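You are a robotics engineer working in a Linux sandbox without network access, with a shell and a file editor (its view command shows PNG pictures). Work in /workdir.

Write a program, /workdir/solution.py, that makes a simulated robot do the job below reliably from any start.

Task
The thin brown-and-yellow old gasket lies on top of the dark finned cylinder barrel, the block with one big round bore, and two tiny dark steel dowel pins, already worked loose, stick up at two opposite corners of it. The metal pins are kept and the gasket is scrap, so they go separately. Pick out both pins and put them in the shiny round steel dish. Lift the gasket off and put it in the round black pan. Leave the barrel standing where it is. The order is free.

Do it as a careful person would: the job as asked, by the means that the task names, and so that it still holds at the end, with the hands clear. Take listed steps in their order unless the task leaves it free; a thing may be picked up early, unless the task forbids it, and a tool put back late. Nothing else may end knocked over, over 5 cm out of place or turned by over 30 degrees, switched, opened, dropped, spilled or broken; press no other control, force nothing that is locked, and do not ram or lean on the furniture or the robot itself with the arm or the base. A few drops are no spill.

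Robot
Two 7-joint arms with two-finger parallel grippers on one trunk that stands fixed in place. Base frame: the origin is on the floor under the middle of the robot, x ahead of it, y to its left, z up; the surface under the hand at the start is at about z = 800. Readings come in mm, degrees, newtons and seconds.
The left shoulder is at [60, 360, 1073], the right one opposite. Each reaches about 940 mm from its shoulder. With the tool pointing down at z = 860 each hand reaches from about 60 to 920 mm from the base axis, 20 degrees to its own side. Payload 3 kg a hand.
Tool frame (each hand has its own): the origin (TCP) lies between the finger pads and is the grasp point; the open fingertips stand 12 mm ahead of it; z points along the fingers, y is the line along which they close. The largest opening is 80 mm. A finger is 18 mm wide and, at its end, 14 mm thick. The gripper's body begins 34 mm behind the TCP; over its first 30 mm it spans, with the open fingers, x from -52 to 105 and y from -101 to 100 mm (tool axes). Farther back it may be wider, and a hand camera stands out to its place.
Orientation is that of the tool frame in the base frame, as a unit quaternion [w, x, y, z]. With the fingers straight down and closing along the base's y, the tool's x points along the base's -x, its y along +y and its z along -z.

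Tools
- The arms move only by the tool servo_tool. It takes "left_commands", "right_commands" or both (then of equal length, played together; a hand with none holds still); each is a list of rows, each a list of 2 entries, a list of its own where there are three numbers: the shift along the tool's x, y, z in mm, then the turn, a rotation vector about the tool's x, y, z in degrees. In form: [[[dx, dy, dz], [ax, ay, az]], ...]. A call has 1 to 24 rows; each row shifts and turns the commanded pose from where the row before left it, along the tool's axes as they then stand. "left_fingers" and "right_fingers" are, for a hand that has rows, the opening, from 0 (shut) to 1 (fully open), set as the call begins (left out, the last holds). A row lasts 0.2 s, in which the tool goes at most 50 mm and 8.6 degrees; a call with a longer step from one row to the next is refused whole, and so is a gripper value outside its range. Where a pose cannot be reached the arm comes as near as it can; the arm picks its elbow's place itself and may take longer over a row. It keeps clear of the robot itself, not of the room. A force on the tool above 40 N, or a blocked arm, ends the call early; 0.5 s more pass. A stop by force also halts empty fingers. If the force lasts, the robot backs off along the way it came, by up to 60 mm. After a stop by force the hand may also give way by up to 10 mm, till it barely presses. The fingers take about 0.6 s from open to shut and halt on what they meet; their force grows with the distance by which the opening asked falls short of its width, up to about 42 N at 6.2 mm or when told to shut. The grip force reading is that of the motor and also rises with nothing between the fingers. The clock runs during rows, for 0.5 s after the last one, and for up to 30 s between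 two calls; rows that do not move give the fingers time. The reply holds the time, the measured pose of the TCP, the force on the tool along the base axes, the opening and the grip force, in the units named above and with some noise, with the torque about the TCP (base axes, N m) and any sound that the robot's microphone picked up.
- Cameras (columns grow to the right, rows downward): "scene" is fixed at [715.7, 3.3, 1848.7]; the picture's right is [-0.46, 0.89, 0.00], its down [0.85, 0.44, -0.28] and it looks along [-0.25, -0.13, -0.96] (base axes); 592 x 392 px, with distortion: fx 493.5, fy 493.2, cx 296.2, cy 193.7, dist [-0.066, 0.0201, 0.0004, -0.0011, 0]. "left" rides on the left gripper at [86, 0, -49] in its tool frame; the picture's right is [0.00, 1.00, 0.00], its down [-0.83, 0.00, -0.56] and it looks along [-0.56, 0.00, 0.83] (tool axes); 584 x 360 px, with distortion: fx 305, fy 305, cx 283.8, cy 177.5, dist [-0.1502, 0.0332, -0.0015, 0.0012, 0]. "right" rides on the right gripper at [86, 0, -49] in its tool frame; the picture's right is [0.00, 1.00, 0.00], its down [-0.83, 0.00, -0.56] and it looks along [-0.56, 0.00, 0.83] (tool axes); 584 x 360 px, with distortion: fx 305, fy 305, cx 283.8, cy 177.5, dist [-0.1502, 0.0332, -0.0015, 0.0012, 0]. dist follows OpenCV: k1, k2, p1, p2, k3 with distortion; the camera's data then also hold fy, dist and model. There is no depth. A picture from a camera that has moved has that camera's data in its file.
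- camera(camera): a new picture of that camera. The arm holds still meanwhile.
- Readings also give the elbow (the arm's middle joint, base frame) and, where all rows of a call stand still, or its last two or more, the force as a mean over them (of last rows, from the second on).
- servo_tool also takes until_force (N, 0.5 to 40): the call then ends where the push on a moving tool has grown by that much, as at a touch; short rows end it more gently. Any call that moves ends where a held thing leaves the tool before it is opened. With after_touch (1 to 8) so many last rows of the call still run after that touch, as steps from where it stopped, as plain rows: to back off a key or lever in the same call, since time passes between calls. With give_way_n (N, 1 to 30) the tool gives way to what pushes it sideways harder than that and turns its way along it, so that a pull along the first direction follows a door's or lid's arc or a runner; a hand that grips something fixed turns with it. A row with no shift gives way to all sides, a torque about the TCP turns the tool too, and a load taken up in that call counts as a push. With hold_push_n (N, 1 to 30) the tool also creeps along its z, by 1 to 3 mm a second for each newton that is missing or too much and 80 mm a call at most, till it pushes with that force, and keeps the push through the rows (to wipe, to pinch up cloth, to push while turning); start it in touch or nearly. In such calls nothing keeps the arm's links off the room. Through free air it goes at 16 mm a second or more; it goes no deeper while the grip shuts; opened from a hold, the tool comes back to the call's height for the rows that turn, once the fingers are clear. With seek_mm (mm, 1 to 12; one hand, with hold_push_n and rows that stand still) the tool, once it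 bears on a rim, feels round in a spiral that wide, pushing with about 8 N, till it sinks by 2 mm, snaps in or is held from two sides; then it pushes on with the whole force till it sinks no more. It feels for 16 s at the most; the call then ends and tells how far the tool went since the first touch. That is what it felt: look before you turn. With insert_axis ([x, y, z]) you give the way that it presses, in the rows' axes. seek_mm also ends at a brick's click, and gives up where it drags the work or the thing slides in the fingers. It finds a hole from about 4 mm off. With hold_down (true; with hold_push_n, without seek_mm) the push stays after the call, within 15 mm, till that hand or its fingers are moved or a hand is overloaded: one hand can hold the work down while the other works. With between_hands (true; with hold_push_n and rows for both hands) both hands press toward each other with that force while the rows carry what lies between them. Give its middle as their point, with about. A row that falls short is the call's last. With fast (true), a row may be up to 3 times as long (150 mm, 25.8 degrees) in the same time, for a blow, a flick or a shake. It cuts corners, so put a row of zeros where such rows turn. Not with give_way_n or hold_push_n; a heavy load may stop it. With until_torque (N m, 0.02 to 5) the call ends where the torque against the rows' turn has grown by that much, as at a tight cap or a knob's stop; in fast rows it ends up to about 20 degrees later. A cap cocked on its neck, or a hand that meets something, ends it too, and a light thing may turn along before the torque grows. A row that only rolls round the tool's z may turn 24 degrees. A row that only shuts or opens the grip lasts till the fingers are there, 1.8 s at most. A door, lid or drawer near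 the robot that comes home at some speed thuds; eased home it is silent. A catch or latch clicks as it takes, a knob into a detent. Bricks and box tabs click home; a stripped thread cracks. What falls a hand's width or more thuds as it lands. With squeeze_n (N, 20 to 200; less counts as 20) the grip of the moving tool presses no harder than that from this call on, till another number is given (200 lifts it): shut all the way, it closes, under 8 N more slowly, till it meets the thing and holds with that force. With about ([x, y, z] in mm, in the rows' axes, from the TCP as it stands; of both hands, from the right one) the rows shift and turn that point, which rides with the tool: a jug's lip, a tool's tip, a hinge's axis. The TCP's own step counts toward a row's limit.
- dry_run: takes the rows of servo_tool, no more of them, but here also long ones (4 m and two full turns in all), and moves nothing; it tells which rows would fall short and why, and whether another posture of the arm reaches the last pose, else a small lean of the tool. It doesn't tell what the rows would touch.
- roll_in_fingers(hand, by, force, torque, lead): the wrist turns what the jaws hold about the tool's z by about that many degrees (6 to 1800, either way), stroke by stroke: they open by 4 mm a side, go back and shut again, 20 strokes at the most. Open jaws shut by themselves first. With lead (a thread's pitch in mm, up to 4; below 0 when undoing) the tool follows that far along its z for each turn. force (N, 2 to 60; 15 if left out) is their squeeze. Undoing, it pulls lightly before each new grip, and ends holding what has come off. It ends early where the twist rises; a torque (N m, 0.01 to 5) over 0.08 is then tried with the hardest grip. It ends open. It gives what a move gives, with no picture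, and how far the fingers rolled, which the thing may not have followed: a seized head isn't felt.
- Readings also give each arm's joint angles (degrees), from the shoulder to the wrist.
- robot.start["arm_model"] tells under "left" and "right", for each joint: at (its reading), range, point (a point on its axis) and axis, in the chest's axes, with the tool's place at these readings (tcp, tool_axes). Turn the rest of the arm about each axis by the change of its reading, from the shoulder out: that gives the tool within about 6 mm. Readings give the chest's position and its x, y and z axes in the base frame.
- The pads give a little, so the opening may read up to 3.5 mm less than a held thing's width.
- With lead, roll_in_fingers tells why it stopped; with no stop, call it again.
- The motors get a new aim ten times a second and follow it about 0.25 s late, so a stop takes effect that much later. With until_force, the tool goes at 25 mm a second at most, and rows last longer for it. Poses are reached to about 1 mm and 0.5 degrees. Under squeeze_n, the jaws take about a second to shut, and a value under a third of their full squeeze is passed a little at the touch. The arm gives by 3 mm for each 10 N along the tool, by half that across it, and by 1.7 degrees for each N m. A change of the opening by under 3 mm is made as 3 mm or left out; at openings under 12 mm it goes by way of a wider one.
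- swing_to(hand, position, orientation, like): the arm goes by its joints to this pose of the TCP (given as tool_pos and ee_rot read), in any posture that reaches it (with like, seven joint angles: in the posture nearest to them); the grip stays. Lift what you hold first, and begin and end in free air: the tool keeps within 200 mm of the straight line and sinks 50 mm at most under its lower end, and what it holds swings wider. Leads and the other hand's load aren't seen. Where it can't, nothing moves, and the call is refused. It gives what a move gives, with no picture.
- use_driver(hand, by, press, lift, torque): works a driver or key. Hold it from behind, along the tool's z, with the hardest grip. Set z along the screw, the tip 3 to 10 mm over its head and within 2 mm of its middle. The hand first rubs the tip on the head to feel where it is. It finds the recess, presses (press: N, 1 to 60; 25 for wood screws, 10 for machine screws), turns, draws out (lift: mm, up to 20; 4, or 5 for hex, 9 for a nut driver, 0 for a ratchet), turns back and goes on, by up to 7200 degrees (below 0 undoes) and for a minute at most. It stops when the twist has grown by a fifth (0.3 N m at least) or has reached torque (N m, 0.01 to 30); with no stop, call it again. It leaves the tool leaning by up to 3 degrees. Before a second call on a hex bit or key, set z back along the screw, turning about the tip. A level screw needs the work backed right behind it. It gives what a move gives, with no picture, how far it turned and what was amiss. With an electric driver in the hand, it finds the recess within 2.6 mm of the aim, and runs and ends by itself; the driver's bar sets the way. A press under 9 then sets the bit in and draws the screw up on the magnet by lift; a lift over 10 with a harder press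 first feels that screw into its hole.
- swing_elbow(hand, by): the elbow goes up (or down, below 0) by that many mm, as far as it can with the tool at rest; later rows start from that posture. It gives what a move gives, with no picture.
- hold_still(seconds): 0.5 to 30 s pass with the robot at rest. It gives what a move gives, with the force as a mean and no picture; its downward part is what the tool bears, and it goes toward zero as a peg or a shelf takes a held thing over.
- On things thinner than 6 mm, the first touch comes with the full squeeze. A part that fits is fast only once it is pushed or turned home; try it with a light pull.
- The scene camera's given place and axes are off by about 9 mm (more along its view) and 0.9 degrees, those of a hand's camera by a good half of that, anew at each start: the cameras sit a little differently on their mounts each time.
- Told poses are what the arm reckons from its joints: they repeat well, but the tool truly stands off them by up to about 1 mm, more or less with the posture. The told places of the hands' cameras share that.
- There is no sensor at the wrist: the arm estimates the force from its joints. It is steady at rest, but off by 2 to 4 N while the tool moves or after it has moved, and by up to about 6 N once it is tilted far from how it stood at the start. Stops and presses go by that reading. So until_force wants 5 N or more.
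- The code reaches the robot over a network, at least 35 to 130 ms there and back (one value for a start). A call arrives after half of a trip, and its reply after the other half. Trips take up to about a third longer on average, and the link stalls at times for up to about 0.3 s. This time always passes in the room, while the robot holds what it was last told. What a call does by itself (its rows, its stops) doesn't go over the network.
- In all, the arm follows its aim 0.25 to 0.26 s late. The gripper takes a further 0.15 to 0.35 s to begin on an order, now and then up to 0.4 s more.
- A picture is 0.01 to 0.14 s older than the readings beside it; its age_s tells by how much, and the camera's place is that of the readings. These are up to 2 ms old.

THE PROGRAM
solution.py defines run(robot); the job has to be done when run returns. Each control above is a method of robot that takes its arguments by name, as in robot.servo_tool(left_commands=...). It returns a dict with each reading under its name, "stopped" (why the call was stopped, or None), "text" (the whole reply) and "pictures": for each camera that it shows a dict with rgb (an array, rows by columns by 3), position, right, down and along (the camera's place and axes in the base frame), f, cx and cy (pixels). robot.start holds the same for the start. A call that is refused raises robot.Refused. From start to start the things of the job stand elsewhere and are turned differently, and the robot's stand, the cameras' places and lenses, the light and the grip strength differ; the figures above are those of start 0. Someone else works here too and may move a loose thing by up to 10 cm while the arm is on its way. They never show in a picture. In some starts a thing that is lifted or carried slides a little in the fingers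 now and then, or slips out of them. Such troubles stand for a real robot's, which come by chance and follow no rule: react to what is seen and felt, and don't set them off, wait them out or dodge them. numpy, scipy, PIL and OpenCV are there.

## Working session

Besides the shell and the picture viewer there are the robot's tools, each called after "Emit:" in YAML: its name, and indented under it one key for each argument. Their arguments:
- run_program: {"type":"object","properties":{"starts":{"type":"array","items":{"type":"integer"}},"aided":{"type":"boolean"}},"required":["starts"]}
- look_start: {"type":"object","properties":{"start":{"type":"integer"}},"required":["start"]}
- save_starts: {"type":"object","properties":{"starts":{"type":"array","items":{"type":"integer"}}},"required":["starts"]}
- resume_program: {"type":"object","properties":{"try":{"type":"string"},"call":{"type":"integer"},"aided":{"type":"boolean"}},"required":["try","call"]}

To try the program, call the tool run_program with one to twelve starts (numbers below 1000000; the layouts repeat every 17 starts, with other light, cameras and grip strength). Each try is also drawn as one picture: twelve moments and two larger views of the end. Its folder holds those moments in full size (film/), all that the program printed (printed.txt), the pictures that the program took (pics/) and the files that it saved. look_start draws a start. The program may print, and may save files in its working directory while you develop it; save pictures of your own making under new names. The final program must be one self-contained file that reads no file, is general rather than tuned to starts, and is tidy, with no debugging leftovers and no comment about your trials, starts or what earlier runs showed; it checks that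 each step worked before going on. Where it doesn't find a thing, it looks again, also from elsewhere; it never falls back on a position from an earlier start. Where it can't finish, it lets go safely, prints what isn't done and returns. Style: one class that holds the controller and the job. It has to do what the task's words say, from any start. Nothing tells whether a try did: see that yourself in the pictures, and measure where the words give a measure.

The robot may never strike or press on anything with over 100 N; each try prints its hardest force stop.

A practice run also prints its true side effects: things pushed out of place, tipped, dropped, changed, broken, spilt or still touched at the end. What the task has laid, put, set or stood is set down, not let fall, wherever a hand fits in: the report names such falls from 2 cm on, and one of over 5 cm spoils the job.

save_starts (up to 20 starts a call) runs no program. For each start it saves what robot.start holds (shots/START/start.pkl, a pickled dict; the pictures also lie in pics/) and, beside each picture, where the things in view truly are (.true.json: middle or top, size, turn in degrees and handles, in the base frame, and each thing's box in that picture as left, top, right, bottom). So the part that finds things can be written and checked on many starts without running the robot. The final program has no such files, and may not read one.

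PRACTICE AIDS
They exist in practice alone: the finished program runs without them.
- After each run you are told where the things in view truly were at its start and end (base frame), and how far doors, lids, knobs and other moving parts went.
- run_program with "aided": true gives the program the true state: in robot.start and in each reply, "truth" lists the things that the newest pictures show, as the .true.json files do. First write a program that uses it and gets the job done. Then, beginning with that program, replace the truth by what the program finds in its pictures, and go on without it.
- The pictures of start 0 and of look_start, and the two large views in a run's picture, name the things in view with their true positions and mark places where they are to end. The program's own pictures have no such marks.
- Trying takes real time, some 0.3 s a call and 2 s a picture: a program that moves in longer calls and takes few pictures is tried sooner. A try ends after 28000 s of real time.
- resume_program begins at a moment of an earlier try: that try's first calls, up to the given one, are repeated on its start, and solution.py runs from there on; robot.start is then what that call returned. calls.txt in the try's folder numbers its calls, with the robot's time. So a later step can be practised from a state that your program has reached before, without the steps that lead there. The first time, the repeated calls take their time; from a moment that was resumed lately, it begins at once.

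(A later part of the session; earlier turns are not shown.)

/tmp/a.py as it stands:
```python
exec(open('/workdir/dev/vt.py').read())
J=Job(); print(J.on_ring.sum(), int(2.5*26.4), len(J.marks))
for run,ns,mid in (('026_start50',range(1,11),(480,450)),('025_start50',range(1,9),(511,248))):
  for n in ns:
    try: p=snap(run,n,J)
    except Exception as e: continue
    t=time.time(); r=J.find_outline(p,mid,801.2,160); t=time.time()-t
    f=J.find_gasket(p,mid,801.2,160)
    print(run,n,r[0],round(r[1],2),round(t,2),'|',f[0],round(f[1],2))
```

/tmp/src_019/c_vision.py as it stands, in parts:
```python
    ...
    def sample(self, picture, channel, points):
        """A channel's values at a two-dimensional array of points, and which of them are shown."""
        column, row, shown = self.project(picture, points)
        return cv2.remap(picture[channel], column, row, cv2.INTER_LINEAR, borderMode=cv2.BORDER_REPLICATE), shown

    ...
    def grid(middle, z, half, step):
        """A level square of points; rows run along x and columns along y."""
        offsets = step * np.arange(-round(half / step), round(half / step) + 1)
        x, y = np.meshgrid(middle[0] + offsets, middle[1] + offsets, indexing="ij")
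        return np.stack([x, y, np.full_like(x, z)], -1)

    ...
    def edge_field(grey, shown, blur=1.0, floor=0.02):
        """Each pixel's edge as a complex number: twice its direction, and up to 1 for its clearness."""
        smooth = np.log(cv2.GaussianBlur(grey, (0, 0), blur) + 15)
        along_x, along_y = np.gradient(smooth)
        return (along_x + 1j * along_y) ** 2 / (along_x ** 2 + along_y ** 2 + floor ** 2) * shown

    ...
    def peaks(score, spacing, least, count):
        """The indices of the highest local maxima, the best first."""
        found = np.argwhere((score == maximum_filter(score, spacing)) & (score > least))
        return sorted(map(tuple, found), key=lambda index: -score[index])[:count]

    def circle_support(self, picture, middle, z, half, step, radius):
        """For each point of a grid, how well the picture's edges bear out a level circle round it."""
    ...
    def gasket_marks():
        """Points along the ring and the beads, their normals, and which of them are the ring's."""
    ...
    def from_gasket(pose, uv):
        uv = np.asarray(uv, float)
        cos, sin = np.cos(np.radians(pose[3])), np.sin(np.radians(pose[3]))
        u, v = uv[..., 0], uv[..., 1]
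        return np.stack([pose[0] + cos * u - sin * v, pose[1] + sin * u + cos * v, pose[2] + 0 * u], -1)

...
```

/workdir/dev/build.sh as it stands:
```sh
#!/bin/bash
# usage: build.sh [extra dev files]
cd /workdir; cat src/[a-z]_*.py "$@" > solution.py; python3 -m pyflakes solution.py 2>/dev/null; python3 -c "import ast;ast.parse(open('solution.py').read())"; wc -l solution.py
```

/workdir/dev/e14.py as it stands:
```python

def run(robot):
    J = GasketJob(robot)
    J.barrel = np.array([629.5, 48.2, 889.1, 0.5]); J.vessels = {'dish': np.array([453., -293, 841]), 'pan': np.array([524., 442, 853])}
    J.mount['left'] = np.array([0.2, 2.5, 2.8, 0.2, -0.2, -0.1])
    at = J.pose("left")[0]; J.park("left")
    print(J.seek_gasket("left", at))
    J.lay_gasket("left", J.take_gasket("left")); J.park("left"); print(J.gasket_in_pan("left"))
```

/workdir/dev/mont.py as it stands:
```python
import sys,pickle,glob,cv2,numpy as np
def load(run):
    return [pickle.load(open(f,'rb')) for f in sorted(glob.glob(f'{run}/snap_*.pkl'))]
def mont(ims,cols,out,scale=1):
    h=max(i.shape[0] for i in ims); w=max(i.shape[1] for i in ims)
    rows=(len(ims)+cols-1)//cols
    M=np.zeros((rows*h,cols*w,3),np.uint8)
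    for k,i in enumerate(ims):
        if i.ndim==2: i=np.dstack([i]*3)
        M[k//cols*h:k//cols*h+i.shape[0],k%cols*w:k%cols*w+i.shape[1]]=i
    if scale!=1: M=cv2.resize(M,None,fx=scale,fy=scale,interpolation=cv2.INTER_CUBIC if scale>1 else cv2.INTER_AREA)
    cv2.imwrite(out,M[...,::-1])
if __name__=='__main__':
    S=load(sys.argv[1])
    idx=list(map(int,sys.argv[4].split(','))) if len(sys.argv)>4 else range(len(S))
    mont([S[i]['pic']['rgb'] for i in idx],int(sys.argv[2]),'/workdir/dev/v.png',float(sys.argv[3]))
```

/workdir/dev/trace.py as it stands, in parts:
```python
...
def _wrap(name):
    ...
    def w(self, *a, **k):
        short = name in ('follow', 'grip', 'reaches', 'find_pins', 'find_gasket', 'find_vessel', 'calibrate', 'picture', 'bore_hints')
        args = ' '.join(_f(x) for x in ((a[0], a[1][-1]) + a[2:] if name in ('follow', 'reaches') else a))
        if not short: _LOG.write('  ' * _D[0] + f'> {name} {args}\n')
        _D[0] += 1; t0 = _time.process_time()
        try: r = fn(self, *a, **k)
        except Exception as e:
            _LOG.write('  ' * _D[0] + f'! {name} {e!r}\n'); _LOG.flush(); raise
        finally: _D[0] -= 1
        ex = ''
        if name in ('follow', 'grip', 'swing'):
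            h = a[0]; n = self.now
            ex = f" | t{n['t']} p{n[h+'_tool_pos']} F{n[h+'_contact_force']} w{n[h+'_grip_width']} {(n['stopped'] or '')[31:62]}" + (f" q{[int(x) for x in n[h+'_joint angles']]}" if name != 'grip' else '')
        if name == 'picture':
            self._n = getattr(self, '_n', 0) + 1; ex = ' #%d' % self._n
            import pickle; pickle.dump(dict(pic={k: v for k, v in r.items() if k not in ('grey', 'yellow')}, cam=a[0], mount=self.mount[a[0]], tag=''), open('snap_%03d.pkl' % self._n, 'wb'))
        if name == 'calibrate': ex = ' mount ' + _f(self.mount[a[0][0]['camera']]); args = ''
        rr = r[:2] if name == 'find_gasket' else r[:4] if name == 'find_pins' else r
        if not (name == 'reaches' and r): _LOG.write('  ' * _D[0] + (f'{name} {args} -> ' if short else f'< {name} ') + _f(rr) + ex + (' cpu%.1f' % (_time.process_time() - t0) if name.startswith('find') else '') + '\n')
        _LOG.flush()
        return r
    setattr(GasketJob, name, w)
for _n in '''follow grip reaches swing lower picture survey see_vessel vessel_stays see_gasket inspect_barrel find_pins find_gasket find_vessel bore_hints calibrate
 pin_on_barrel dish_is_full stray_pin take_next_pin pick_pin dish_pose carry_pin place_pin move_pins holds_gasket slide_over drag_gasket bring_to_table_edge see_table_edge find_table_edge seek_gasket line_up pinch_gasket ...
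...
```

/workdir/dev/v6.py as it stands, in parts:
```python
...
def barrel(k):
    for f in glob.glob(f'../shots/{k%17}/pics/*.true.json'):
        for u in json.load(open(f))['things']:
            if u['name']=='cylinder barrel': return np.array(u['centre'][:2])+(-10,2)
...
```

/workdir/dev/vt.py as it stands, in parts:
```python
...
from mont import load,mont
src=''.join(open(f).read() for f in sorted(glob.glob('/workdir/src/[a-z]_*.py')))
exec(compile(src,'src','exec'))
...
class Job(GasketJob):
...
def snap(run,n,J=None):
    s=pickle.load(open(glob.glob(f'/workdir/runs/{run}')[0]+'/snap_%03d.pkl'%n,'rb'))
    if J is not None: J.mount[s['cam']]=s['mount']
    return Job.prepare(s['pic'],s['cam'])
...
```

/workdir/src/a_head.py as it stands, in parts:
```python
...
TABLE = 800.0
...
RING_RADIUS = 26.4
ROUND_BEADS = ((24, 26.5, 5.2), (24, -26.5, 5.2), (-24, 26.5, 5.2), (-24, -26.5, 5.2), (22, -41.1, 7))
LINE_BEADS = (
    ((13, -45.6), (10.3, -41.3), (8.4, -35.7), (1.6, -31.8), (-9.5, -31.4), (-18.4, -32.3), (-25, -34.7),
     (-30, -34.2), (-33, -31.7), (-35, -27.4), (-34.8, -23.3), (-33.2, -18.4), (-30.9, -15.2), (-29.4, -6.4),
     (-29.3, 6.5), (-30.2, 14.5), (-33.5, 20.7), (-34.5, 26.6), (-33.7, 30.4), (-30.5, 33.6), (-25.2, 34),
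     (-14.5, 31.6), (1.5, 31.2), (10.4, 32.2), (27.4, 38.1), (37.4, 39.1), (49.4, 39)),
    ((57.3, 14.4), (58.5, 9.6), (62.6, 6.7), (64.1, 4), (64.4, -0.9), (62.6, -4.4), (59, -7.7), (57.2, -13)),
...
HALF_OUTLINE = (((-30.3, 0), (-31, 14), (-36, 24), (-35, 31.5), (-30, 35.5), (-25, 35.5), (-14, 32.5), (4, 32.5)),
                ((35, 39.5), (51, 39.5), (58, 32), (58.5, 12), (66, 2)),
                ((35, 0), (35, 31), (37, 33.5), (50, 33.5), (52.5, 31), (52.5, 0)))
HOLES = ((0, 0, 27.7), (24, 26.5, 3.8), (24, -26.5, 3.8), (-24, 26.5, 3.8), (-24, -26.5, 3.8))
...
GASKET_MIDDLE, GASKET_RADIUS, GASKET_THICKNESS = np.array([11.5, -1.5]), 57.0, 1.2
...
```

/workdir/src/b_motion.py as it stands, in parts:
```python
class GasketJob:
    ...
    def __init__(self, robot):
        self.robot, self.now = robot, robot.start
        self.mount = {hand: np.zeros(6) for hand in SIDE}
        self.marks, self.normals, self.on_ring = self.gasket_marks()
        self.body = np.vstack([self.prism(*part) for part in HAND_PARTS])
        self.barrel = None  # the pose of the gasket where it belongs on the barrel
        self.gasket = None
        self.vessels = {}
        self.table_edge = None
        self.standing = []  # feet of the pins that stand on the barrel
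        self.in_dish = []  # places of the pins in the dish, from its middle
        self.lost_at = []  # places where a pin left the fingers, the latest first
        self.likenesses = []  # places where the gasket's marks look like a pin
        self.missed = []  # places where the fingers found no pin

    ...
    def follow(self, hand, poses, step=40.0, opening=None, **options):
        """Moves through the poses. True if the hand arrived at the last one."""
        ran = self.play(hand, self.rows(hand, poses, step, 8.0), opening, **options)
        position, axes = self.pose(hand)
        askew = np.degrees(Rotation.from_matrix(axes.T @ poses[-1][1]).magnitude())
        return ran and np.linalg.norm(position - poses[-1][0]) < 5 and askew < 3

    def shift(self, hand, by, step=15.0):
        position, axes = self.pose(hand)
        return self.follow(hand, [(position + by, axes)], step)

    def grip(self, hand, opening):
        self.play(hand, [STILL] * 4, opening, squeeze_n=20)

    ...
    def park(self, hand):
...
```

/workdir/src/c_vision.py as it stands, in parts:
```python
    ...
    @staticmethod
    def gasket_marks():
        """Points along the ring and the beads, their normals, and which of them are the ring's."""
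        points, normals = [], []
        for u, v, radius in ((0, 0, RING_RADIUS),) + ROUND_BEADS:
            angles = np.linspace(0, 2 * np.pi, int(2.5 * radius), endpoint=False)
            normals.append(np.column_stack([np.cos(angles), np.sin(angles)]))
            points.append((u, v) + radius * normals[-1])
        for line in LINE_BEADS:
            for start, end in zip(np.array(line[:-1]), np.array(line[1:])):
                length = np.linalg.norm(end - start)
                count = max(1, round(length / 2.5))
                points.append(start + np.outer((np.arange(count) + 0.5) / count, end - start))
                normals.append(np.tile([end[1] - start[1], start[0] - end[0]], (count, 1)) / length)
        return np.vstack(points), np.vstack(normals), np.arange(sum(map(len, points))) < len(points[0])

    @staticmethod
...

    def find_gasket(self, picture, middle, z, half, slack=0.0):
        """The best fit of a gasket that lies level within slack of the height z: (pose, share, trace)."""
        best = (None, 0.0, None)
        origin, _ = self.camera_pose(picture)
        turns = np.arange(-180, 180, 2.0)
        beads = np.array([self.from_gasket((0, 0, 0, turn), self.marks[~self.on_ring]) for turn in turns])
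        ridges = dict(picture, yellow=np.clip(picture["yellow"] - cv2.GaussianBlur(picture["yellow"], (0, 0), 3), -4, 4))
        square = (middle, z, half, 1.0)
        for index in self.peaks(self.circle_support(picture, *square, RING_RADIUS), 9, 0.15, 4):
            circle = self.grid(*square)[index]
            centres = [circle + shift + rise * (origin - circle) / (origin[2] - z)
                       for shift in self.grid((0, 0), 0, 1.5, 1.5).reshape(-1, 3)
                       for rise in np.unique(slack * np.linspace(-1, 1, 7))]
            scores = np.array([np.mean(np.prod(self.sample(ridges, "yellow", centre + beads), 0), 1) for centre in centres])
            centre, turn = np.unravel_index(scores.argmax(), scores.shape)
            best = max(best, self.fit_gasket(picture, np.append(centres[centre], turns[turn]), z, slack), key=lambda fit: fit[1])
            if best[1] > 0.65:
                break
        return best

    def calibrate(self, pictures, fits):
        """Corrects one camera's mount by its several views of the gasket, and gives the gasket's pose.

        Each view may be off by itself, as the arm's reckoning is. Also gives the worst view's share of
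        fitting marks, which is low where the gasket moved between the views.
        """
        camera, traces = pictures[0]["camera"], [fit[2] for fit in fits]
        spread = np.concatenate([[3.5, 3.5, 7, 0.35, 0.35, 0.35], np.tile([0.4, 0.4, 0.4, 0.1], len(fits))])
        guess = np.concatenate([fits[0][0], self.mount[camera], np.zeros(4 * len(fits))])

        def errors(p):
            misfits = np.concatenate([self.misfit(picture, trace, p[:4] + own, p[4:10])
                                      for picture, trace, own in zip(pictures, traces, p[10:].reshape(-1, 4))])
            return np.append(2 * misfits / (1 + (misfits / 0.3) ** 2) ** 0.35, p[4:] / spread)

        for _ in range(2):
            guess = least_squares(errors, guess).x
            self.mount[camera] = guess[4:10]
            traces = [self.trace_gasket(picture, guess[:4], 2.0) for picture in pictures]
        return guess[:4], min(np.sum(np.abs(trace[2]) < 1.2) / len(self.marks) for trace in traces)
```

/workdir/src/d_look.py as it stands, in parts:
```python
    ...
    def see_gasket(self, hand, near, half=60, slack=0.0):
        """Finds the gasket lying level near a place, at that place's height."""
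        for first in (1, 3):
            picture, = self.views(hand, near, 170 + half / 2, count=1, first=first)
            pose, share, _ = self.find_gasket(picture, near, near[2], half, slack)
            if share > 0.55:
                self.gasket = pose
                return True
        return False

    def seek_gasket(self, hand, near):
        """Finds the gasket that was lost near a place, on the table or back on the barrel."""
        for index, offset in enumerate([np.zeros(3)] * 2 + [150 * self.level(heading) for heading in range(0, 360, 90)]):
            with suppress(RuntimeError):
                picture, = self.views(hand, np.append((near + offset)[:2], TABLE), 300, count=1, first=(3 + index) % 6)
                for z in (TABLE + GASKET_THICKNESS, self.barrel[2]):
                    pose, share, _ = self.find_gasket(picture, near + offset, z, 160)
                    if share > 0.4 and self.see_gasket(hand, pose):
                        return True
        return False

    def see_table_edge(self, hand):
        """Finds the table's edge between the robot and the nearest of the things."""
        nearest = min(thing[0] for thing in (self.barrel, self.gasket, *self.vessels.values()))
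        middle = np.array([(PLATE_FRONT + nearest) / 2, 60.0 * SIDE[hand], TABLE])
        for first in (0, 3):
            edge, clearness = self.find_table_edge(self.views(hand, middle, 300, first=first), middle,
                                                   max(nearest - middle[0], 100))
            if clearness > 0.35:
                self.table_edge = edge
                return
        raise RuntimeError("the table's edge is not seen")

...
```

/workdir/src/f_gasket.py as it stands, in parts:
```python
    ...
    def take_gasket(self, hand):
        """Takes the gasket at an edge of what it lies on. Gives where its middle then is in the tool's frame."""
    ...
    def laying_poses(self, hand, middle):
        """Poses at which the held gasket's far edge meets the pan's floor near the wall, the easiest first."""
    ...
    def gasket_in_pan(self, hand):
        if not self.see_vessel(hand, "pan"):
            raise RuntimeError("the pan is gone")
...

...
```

```bash
cd /workdir; cat > dev/ed.py <<'E'
import glob
def sub(a,b):
    hits=[f for f in glob.glob('/workdir/src/[a-z]_*.py') for _ in range(open(f).read().count(a))]
    assert len(hits)==1,(a,hits); s=open(hits[0]).read(); open(hits[0],'w').write(s.replace(a,b))
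E
python3 - <<'E'
exec(open('dev/ed.py').read())
sub('''        self.marks, self.normals, self.on_ring = self.gasket_marks()
''','''        self.marks, self.normals = self.marks_along(((0, 0, RING_RADIUS),) + ROUND_BEADS, LINE_BEADS)
        self.on_ring = np.linalg.norm(self.marks, axis=1) < RING_RADIUS + 0.1
''')
sub('''    def gasket_marks():
        """Points along the ring and the beads, their normals, and which of them are the ring's."""
        points, normals = [], []
        for u, v, radius in ((0, 0, RING_RADIUS),) + ROUND_BEADS:
''','''    def marks_along(circles, lines):
        """Points along circles and lines of the gasket, and their normals."""
        points, normals = [], []
        for u, v, radius in circles:
''')
sub('''        for line in LINE_BEADS:
''','''        for line in lines:
''')
sub('''        return np.vstack(points), np.vstack(normals), np.arange(sum(map(len, points))) < len(points[0])
''','''        return np.vstack(points), np.vstack(normals)
''')
sub('''        square = (middle, z, half, 1.0)
        for index in self.peaks(self.circle_support(picture, *square, RING_RADIUS), 9, 0.15, 4):
            circle = self.grid(*square)[index]
            centres''','''        for circle in self.rings(picture, middle, z, half):
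            centres''')
sub('''    def find_gasket(self, picture, middle, z, half, slack=0.0):
''','''    def rings(self, picture, middle, z, half):
        """The middles of the clearest circles of the ring's size at the height z."""
        square = (middle, z, half, 1.0)
        support = self.circle_support(picture, *square, RING_RADIUS)
        return [self.grid(*square)[index] for index in self.peaks(support, 9, 0.15, 4)]

    def find_outline(self, picture, middle, z, half):
        """The pose at which the gasket's outline shows best, whichever face is up, and how clearly it does."""
        best = (None, 0.0)
        marks, normals = self.marks_along(HOLES, [np.multiply(line, (1, side)) for line in HALF_OUTLINE for side in (1, -1)])
        shifts = self.grid((0, 0), 0, 3, 1).reshape(-1, 1, 3)
        for circle in self.rings(picture, middle, z, half):
            field = self.edge_field(*self.sample(picture, "grey", self.grid(circle, z, 75, 1.0)))
            for turn in np.arange(-180, 180, 2.0):
                rows, columns, _ = np.round(shifts + self.from_gasket((75, 75, 0, turn), marks)).astype(int).T
                across = np.angle(normals @ (1, 1j)) + np.radians(turn)
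                clearness = (np.exp(-2j * across) @ field[rows, columns]).real / len(marks)
                if clearness.max() > best[1]:
                    best = (np.append(circle + shifts[clearness.argmax(), 0], turn), clearness.max())
        return best

    def find_gasket(self, picture, middle, z, half, slack=0.0):
''')
E
python3 /tmp/a.py
```

```text
66 66 271
026_start50 1 [421.  535.  801.2 -88. ] 0.47 0.23 | [ 604.9  427.5  801.2 -141.5] 0.31
026_start50 2 [421.  535.  801.2 -88. ] 0.91 0.24 | [420.7 534.8 801.2 -86.2] 0.39
026_start50 3 [606.  402.  801.2  52. ] 0.18 0.21 | [482.6 357.  801.2  77.8] 0.34
026_start50 4 [421.  536.  801.2 -88. ] 0.93 0.25 | [421.1 535.4 801.2 -87.3] 0.52
026_start50 5 [421.  536.  801.2 -88. ] 0.94 0.24 | [420.6 535.2 801.2 -87.4] 0.41
026_start50 6 [421.  536.  801.2 -88. ] 0.93 0.24 | [420.4 536.2 801.2  58.1] 0.38
026_start50 7 [420.  536.  801.2 -88. ] 0.92 0.24 | [420.4 535.6 801.2 -86.5] 0.41
026_start50 8 [421.  536.  801.2 -88. ] 0.93 0.24 | [421.  535.3 801.2 -86.8] 0.42
026_start50 9 [421.  536.  801.2 -88. ] 0.94 0.24 | [421.  535.2 801.2 -14.3] 0.4
026_start50 10 [345.  288.  801.2 100. ] 0.21 0.24 | [ 346.8  288.6  801.2 -103.4] 0.29
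025_start50 1 [496.  239.  801.2  52. ] 0.92 0.24 | [496.1 239.3 801.2  52.8] 0.59
025_start50 2 [495.  237.  801.2  52. ] 0.92 0.24 | [495.1 237.5 801.2  52.8] 0.48
025_start50 3 [494.  238.  801.2  52. ] 0.9 0.23 | [494.2 238.4 801.2  52.9] 0.62
025_start50 4 [496.  241.  801.2  52. ] 0.84 0.23 | [496.6 240.  801.2  52.8] 0.71
025_start50 5 [394.  208.  801.2 164. ] 0.13 0.23 | [396.7  87.8 801.2  98.6] 0.27
025_start50 6 [395.  141.  801.2  12. ] 0.12 0.25 | [395.5 141.9 801.2  80.6] 0.3
025_start50 7 [498.  241.  801.2  54. ] 0.89 0.23 | [497.8 241.5 801.2  52.9] 0.48
```

```bash
cd /workdir; python3 - <<'E'
exec(open('dev/ed.py').read())
sub('''    def calibrate(self, pictures, fits):
''','''    def spot_gasket(self, picture, middle, z, half, slack=0.0):
        """The gasket's pose and how well it fits. Off the barrel it may lie face down, so its outline counts too."""
        fits = [self.find_gasket(picture, middle, z, half, slack)[:2]]
        if z < TABLE + 20:
            fits.append(self.find_outline(picture, middle, z, half))
        return max(fits, key=lambda fit: fit[1])

    def calibrate(self, pictures, fits):
''')
sub('''            pose, share, _ = self.find_gasket(picture, near, near[2], half, slack)
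''','''            pose, share = self.spot_gasket(picture, near, near[2], half, slack)
''')
sub('''                    pose, share, _ = self.find_gasket(picture, near + offset, z, 160)
''','''                    pose, share = self.spot_gasket(picture, near + offset, z, 160)
''')
sub("if clearness > 0.35:","if clearness > 0.6:")
E
sed -i "s/find_gasket find_vessel bore_hints/find_gasket find_outline find_vessel bore_hints/; s/'find_gasket', 'find_vessel'/'find_gasket', 'find_outline', 'find_table_edge', 'find_vessel'/" dev/trace.py
cat > /tmp/a.py <<'E'
exec(open('/workdir/dev/vt.py').read())
import re
J=Job()
for d in sorted(glob.glob('/workdir/runs/024_*')):
    log=open(d+'/log.txt').read()
    tail=log[log.rfind('> gasket_in_pan'):]
    m=re.search(r'> see_gasket left \[([\d., -]+)\].*?#(\d+)',tail,re.S)
    near=np.array(eval(m.group(1))); p=snap(os.path.basename(d),int(m.group(2)),J)
    r=J.find_outline(p,near,near[2],45); f=J.find_gasket(p,near,near[2],45,8)
    print(d[-7:],r[0],round(r[1],2),'|',f[0],round(f[1],2))
E
python3 /tmp/a.py; dev/build.sh dev/trace.py dev/e14.py
```

```text
start43 [533. 297. 805.  30.] 0.85 | [533.4 297.2 804.7  29.5] 0.9
start44 [481. 118. 805.  10.] 0.86 | [481.4 118.3 804.2   9.8] 0.88
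start45 [507. 218. 805.  22.] 0.82 | [505.6 218.5 805.6  21.8] 0.8
start46 [476. 194. 805.  18.] 0.83 | [475.5 194.4 805.7  18. ] 0.89
start47 [383. 310. 805.  30.] 0.85 | [381.9 310.3 805.6  30.1] 0.87
start48 [422. 282. 805.  24.] 0.82 | [421.6 282.  805.4  24.8] 0.91
start49 [502. 229. 805.  38.] 0.87 | [500.9 228.8 805.3  38. ] 0.72
start50 [ 534.  407.  805. -124.] 0.23 | [506.8 406.  813.4  30.5] 0.35
start51 [480. 155. 805.  14.] 0.85 | [479.  154.9 806.3  13.2] 0.83
start52 [454. 169. 805.  12.] 0.86 | [454.1 169.  805.   11.5] 0.9
start53 [471. 282. 805.  32.] 0.84 | [469.9 282.  806.2  31.7] 0.86
start54 [579. 121. 805.  14.] 0.88 | [579.4 121.  804.3  13.9] 0.86
1160 solution.py
```

Emit:
resume_program:
  try: "024_start50"
  call: 262

```text
start 50: the program crashed; ended at 363 s after 26 calls; force stops 0; side effects: gasket on the floor; picture: runs/027_start50/film.png
truly, at the start (base frame, mm): dowel pin middle [645.0, 20.0, 896.0], turned -90.0 degrees; steel parts dish middle [453.0, -293.0, 821.0], turned 65.0 degrees; dowel pin middle [615.0, 80.0, 896.0], turned -90.0 degrees; old head gasket middle [645.0, 44.0, 889.0], turned -90.0 degrees; drain pan middle [524.0, 442.0, 826.0], turned -13.0 degrees; cylinder barrel middle [640.0, 48.0, 844.0], turned -90.0 degrees; air filter box middle [784.0, 538.0, 843.0], turned -90.0 degrees
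truly, at the end (base frame, mm): dowel pin middle [426.0, -297.0, 821.0], turned -111.0 degrees; steel parts dish middle [453.0, -293.0, 821.0], turned 65.0 degrees; dowel pin middle [455.0, -292.0, 818.0], turned -80.0 degrees; drain pan middle [524.0, 442.0, 826.0], turned -13.0 degrees; cylinder barrel middle [640.0, 48.0, 844.0], turned -90.0 degrees; air filter box middle [784.0, 538.0, 843.0], turned -90.0 degrees; petrol bottle middle [882.0, 129.0, 843.0], turned 149.0 degrees
False
Traceback (most recent call last):
  File "solution.py", line 1160, in run
    J.lay_gasket("left", J.take_gasket("left")); J.park("left"); print(J.gasket_in_pan("left"))
                         ~~~~~~~~~~~~~^^^^^^^^
  File "solution.py", line 1133, in w
    try: r = fn(self, *a, **k)
             ~~^^^^^^^^^^^^^^^
  File "solution.py", line 994, in take_gasket
    if self.gasket[2] < self.barrel[2] - 20:
       ~~~~~~~~~~~^^^
TypeError: 'NoneType' object is not subscriptable
```

```bash
cd /workdir; sed -n 245,275p runs/024_start50/calls.txt | cut -c1-220; grep -n "pinch_gasket" -A45 runs/024_start50/log.txt | cut -c1-260 | head -70; head -5 runs/027_start50/log.txt | cut -c1-250
```

```text
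245 303.5 s servo_tool
246 303.6 s dry_run
247 305.9 s servo_tool
248 306.7 s servo_tool
249 306.8 s camera
250 308.0 s servo_tool
251 311.0 s swing_to
252 311.1 s dry_run
253 312.5 s servo_tool
254 314.8 s servo_tool
255 317.2 s servo_tool
256 319.6 s servo_tool
257 322.7 s servo_tool
258 323.5 s servo_tool
259 324.3 s servo_tool
260 325.0 s servo_tool
261 325.1 s dry_run
262 329.5 s servo_tool
263 330.2 s servo_tool
264 331.0 s servo_tool
265 331.8 s servo_tool
266 332.9 s servo_tool
267 334.9 s swing_to
268 335.0 s dry_run
269 338.2 s servo_tool
270 338.9 s servo_tool
271 339.0 s camera
272 339.1 s dry_run
273 341.7 s servo_tool
274 342.4 s servo_tool
275 342.5 s camera
298:    > pinch_gasket left ([571.4, 72.0, 893.6],z[0.87, 0.01, -0.5]) 360.46
299-      > line_up left (([546.4, 71.8, 893.6],z[0.87, 0.01, -0.5]),([571.4, 72.0, 893.6],z[0.87, 0.01, -0.5]),([571.4, 72.0, 938.6],z[0.87, 0.01, -0.5]))
300-        > swing left ([546.4, 71.8, 1080.0],z[0.87, 0.01, -0.5]) (45,20,-10,..7,55)
301-          follow left ([576.6, 46.8, 1080.0],z[0.0, 0.0, -1.0]) 30.00 -> True | t308.0 p[576.2, 46.9, 1079.9] F[-0.6, 1.0, -0.8] w80.0  q[26, 9, 5, 105, -1, 65, 32]
302-        < swing True | t311.0 p[546.3, 72.0, 1079.7] F[1.8, 0.2, -0.2] w80.0  q[27, -7, 5, 136, -98, 28, 28]
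303-      < line_up True
304-      follow left ([546.4, 71.8, 933.6],z[0.87, 0.01, -0.5]) -> True | t312.5 p[545.4, 71.3, 934.2] F[-0.4, 0.2, 1.1] w30.4  q[28, 9, 6, 136, -121, 36, 56]
305-      follow left ([546.4, 71.8, 893.6],z[0.87, 0.01, -0.5]) 5.00 -> True | t314.8 p[546.3, 71.9, 892.7] F[0.8, 0.1, 1.6] w30.4  q[28, 15, 7, 135, -125, 39, 60]
306-      follow left ([571.4, 72.0, 893.6],z[0.87, 0.01, -0.5]) 3.00 -> True | t317.2 p[571.8, 72.0, 893.3] F[-0.9, -0.3, -0.1] w30.4  q[27, 17, 6, 131, -125, 38, 59]
307-      grip left 0 -> None | t319.6 p[572.7, 72.7, 896.5] F[0.4, 0.3, 3.6] w7.4 
308-      follow left ([571.4, 72.0, 938.6],z[0.87, 0.01, -0.5]) 4.00 -> True | t322.7 p[571.3, 71.1, 936.4] F[-0.1, 0.6, 0.2] w1.2  q[26, 12, 6, 132, -121, 34, 53]
309-      > holds_gasket left
310-      < holds_gasket True
311:    < pinch_gasket True
312-  < take_gasket [-26.0, 0.0, 40.1]
313-  > lay_gasket left [-26.0, 0.0, 40.1]
314-    follow left ([498.3, 451.8, 996.2],z[0.38, 0.45, -0.81]) 16.00 -> False | t329.5 p[527.6, 304.1, 996.2] F[0.4, -0.3, -0.2] w0.0 the held thing left the tool; t q[13, -13, -6, 152, -85, 26, 24]
315-    > holds_gasket left
316-    < holds_gasket False
317-  < lay_gasket None
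318-  > swing left ([420.0, 470.0, 1150.0],z[0.0, -0.0, -1.0]) (0,-20,0,..7,0)
319-    follow left ([527.6, 304.0, 1080.0],z[0.62, 0.34, -0.71]) 30.00 -> True | t332.9 p[527.5, 304.0, 1080.4] F[0.3, 1.3, -1.2] w0.0  q[16, -24, -6, 151, -65, 31, 2]
320-  < swing True | t334.9 p[420.2, 470.2, 1149.9] F[0.6, 0.2, -0.1] w0.0  q[12, -36, -23, 138, -14, 76, -23]
321-  > gasket_in_pan left
322-    > see_vessel left pan
323-      follow left ([514.3, 448.8, 1019.5],z[-0.21, 0.15, -0.97]) -> True | t338.2 p[514.2, 448.7, 1019.2] F[-0.2, 2.4, 1.1] w79.8  q[18, -5, -25, 130, -13, 66, -35]
324-      picture left -> pic #41
325-      find_vessel pic pan [524.0, 442.0, 853.0] 150 -> [524.0, 440.0, 853.0] cpu0.0
326-    < see_vessel True
327-    > see_gasket left [524.0, 440.0, 805.0] 45
328-      follow left ([493.2, 440.0, 927.7],z[0.0, 0.0, -1.0]) -> True | t341.7 p[492.2, 439.7, 928.0] F[-0.3, 1.2, 0.9] w79.8  q[15, -5, -26, 148, -4, 36, -7]
329-      picture left -> pic #42
330-      find_gasket pic [524.0, 440.0, 805.0] 805.00 45 8 -> ([506.8, 406.0, 813.4, 30.5],0.35) cpu0.3
331-      follow left ([526.2, 438.4, 929.6],z[-0.21, 0.15, -0.97]) -> True | t345.4 p[526.3, 438.6, 929.2] F[-1.1, 1.3, 0.0] w79.8  q[16, 5, -23, 133, -9, 53, -35]
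332-      picture left -> pic #43
333-      find_gasket pic [524.0, 440.0, 805.0] 805.00 45 8 -> ([558.9, 453.6, 803.6, 57.6],0.35) cpu0.3
334-    < see_gasket False
335-  < gasket_in_pan False
336-  ! move_gasket RuntimeError('the gasket is not seen in the pan')
337-> let_go left
338-  follow left ([420.0, 470.0, 1150.0],z[0.0, -0.0, -1.0]) -> True | t349.4 p[419.2, 470.0, 1149.8] F[0.1, 1.5, 0.1] w79.8  q[10, -36, -22, 139, -13, 75, -24]
339-< let_go None
340-> let_go right
341-< let_go None
> swing left ([420.0, 470.0, 1150.0],z[0.0, -0.0, -1.0]) (0,-20,0,..7,0)
  follow left ([513.7, 375.0, 1080.0],z[0.51, 0.4, -0.76]) 30.00 -> True | t331.6 p[513.6, 375.3, 1079.1] F[0.0, 0.5, -1.3] w1.0  q[15, -27, -13, 152, -60, 36, -2]
< swing True | t333.5 p[419.3, 469.9, 1150.2] F[1.8, 0.9, -1.3] w1.0  q[12, -36, -23, 138, -14, 76, -23]
> seek_gasket left [513.7, 375.0, 997.6]
  follow left ([490.5, 391.3, 1013.7],z[-0.21, 0.15, -0.97]) -> True | t336.9 p[491.0, 391.0, 1012.8] F[-0.5, 1.5, 0.8] w80.0  q[20, -9, -20, 135, -13, 66, -27]
```

View /workdir/runs/027_start50/film.png

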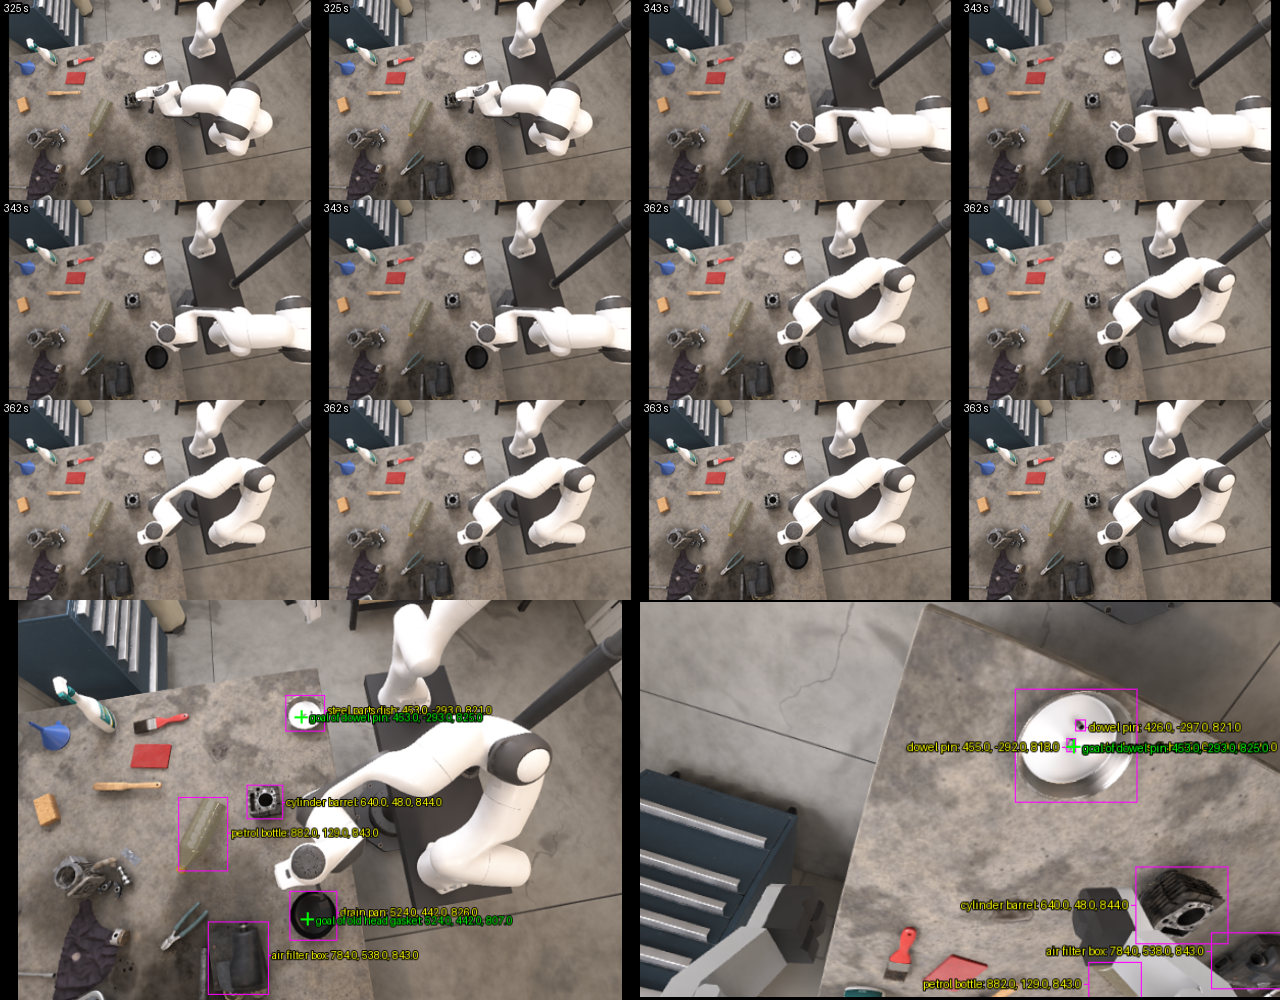

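```bash
cd /workdir; cat > dev/gdrops.py <<'E'

import random
class T(GasketJob):
    fracs = None
    def lay_gasket(self, hand, middle):
        if self.fracs is None:
            r = random.Random(int(self.now['t'] * 10)); self.fracs = [r.uniform(0.05, 0.8)]
        if not self.fracs: return super().lay_gasket(hand, middle)
        f = self.fracs.pop(0)
        position, axes = self.pose(hand); high = self.barrel[2] + 10 + middle[2] + GASKET_RADIUS
        pose = next(self.laying_poses(hand, middle))
        ax = Slerp([0, 1], Rotation.from_matrix([axes, pose[1]]))(f).as_matrix()
        self.follow(hand, [(np.append(position[:2], high), axes), (np.append((position + f * (pose[0] - position))[:2], high), ax)], 16.0)
        self.grip(hand, 30); self.shift(hand, -20 * ax[:, 2]); self.grip(hand, 0)
        print('dropped at', round(f, 2), self.pose(hand)[0], self.now['t'], self.now[hand + '_grip_width'])
    def seek_gasket(self, hand, near):
        r = super().seek_gasket(hand, near); print('seek', r, np.round(self.gasket, 1) if r else ''); return r
def run(robot):
    T(robot).run()
E
cat > dev/e14.py <<'E'

def run(robot):
    J = T(robot); J.fracs = [0.55]
    J.barrel = np.array([629.5, 48.2, 889.1, 0.5]); J.vessels = {'dish': np.array([453., -293, 841]), 'pan': np.array([524., 442, 853])}
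    J.mount['left'] = np.array([0.2, 2.5, 2.8, 0.2, -0.2, -0.1])
    J.lay_gasket("left", np.array([-26.0, 0.0, 40.1]))
    at = J.pose("left")[0]; J.park("left")
    print(J.seek_gasket("left", at))
    J.lay_gasket("left", J.take_gasket("left")); J.park("left"); print(J.gasket_in_pan("left"))
E
dev/build.sh dev/trace.py dev/gdrops.py dev/e14.py
```

```text
1180 solution.py
```

Emit:
resume_program:
  try: "024_start50"
  call: 260

```text
start 50: the program ran to its end; ended at 606 s after 184 calls; force stops 4, the hardest at 40 N; side effects: none; picture: runs/028_start50/film.png
truly, at the start (base frame, mm): dowel pin middle [645.0, 20.0, 896.0], turned -90.0 degrees; steel parts dish middle [453.0, -293.0, 821.0], turned 65.0 degrees; dowel pin middle [615.0, 80.0, 896.0], turned -90.0 degrees; old head gasket middle [645.0, 44.0, 889.0], turned -90.0 degrees; drain pan middle [524.0, 442.0, 826.0], turned -13.0 degrees; cylinder barrel middle [640.0, 48.0, 844.0], turned -90.0 degrees; air filter box middle [784.0, 538.0, 843.0], turned -90.0 degrees
truly, at the end (base frame, mm): dowel pin middle [426.0, -297.0, 821.0], turned -111.0 degrees; steel parts dish middle [453.0, -293.0, 821.0], turned 65.0 degrees; dowel pin middle [455.0, -292.0, 818.0], turned -80.0 degrees; old head gasket middle [524.0, 438.0, 805.0], turned -87.0 degrees; drain pan middle [524.0, 442.0, 826.0], turned -13.0 degrees; air filter box middle [784.0, 538.0, 843.0], turned -90.0 degrees; pressure plate middle [734.0, 645.0, 812.0], turned -90.0 degrees; large spanner middle [700.0, 725.0, 804.0], turned 144.0 degrees; engine bracket middle [705.0, 748.0, 802.0], turned 144.0 degrees; clutch hub middle [812.0, 640.0, 810.0], turned -90.0 degrees; cylinder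 barrel middle [640.0, 48.0, 844.0], turned -90.0 degrees; medium spanner middle [692.0, 797.0, 803.0], turned 136.0 degrees; tommy bar middle [767.0, 752.0, 804.0], turned -71.0 degrees
dropped at 0.55 [ 518.5  274.7 1009.4] 334.4 0.0
seek True [478.5 267.7 801.2 136. ]
True
True
```

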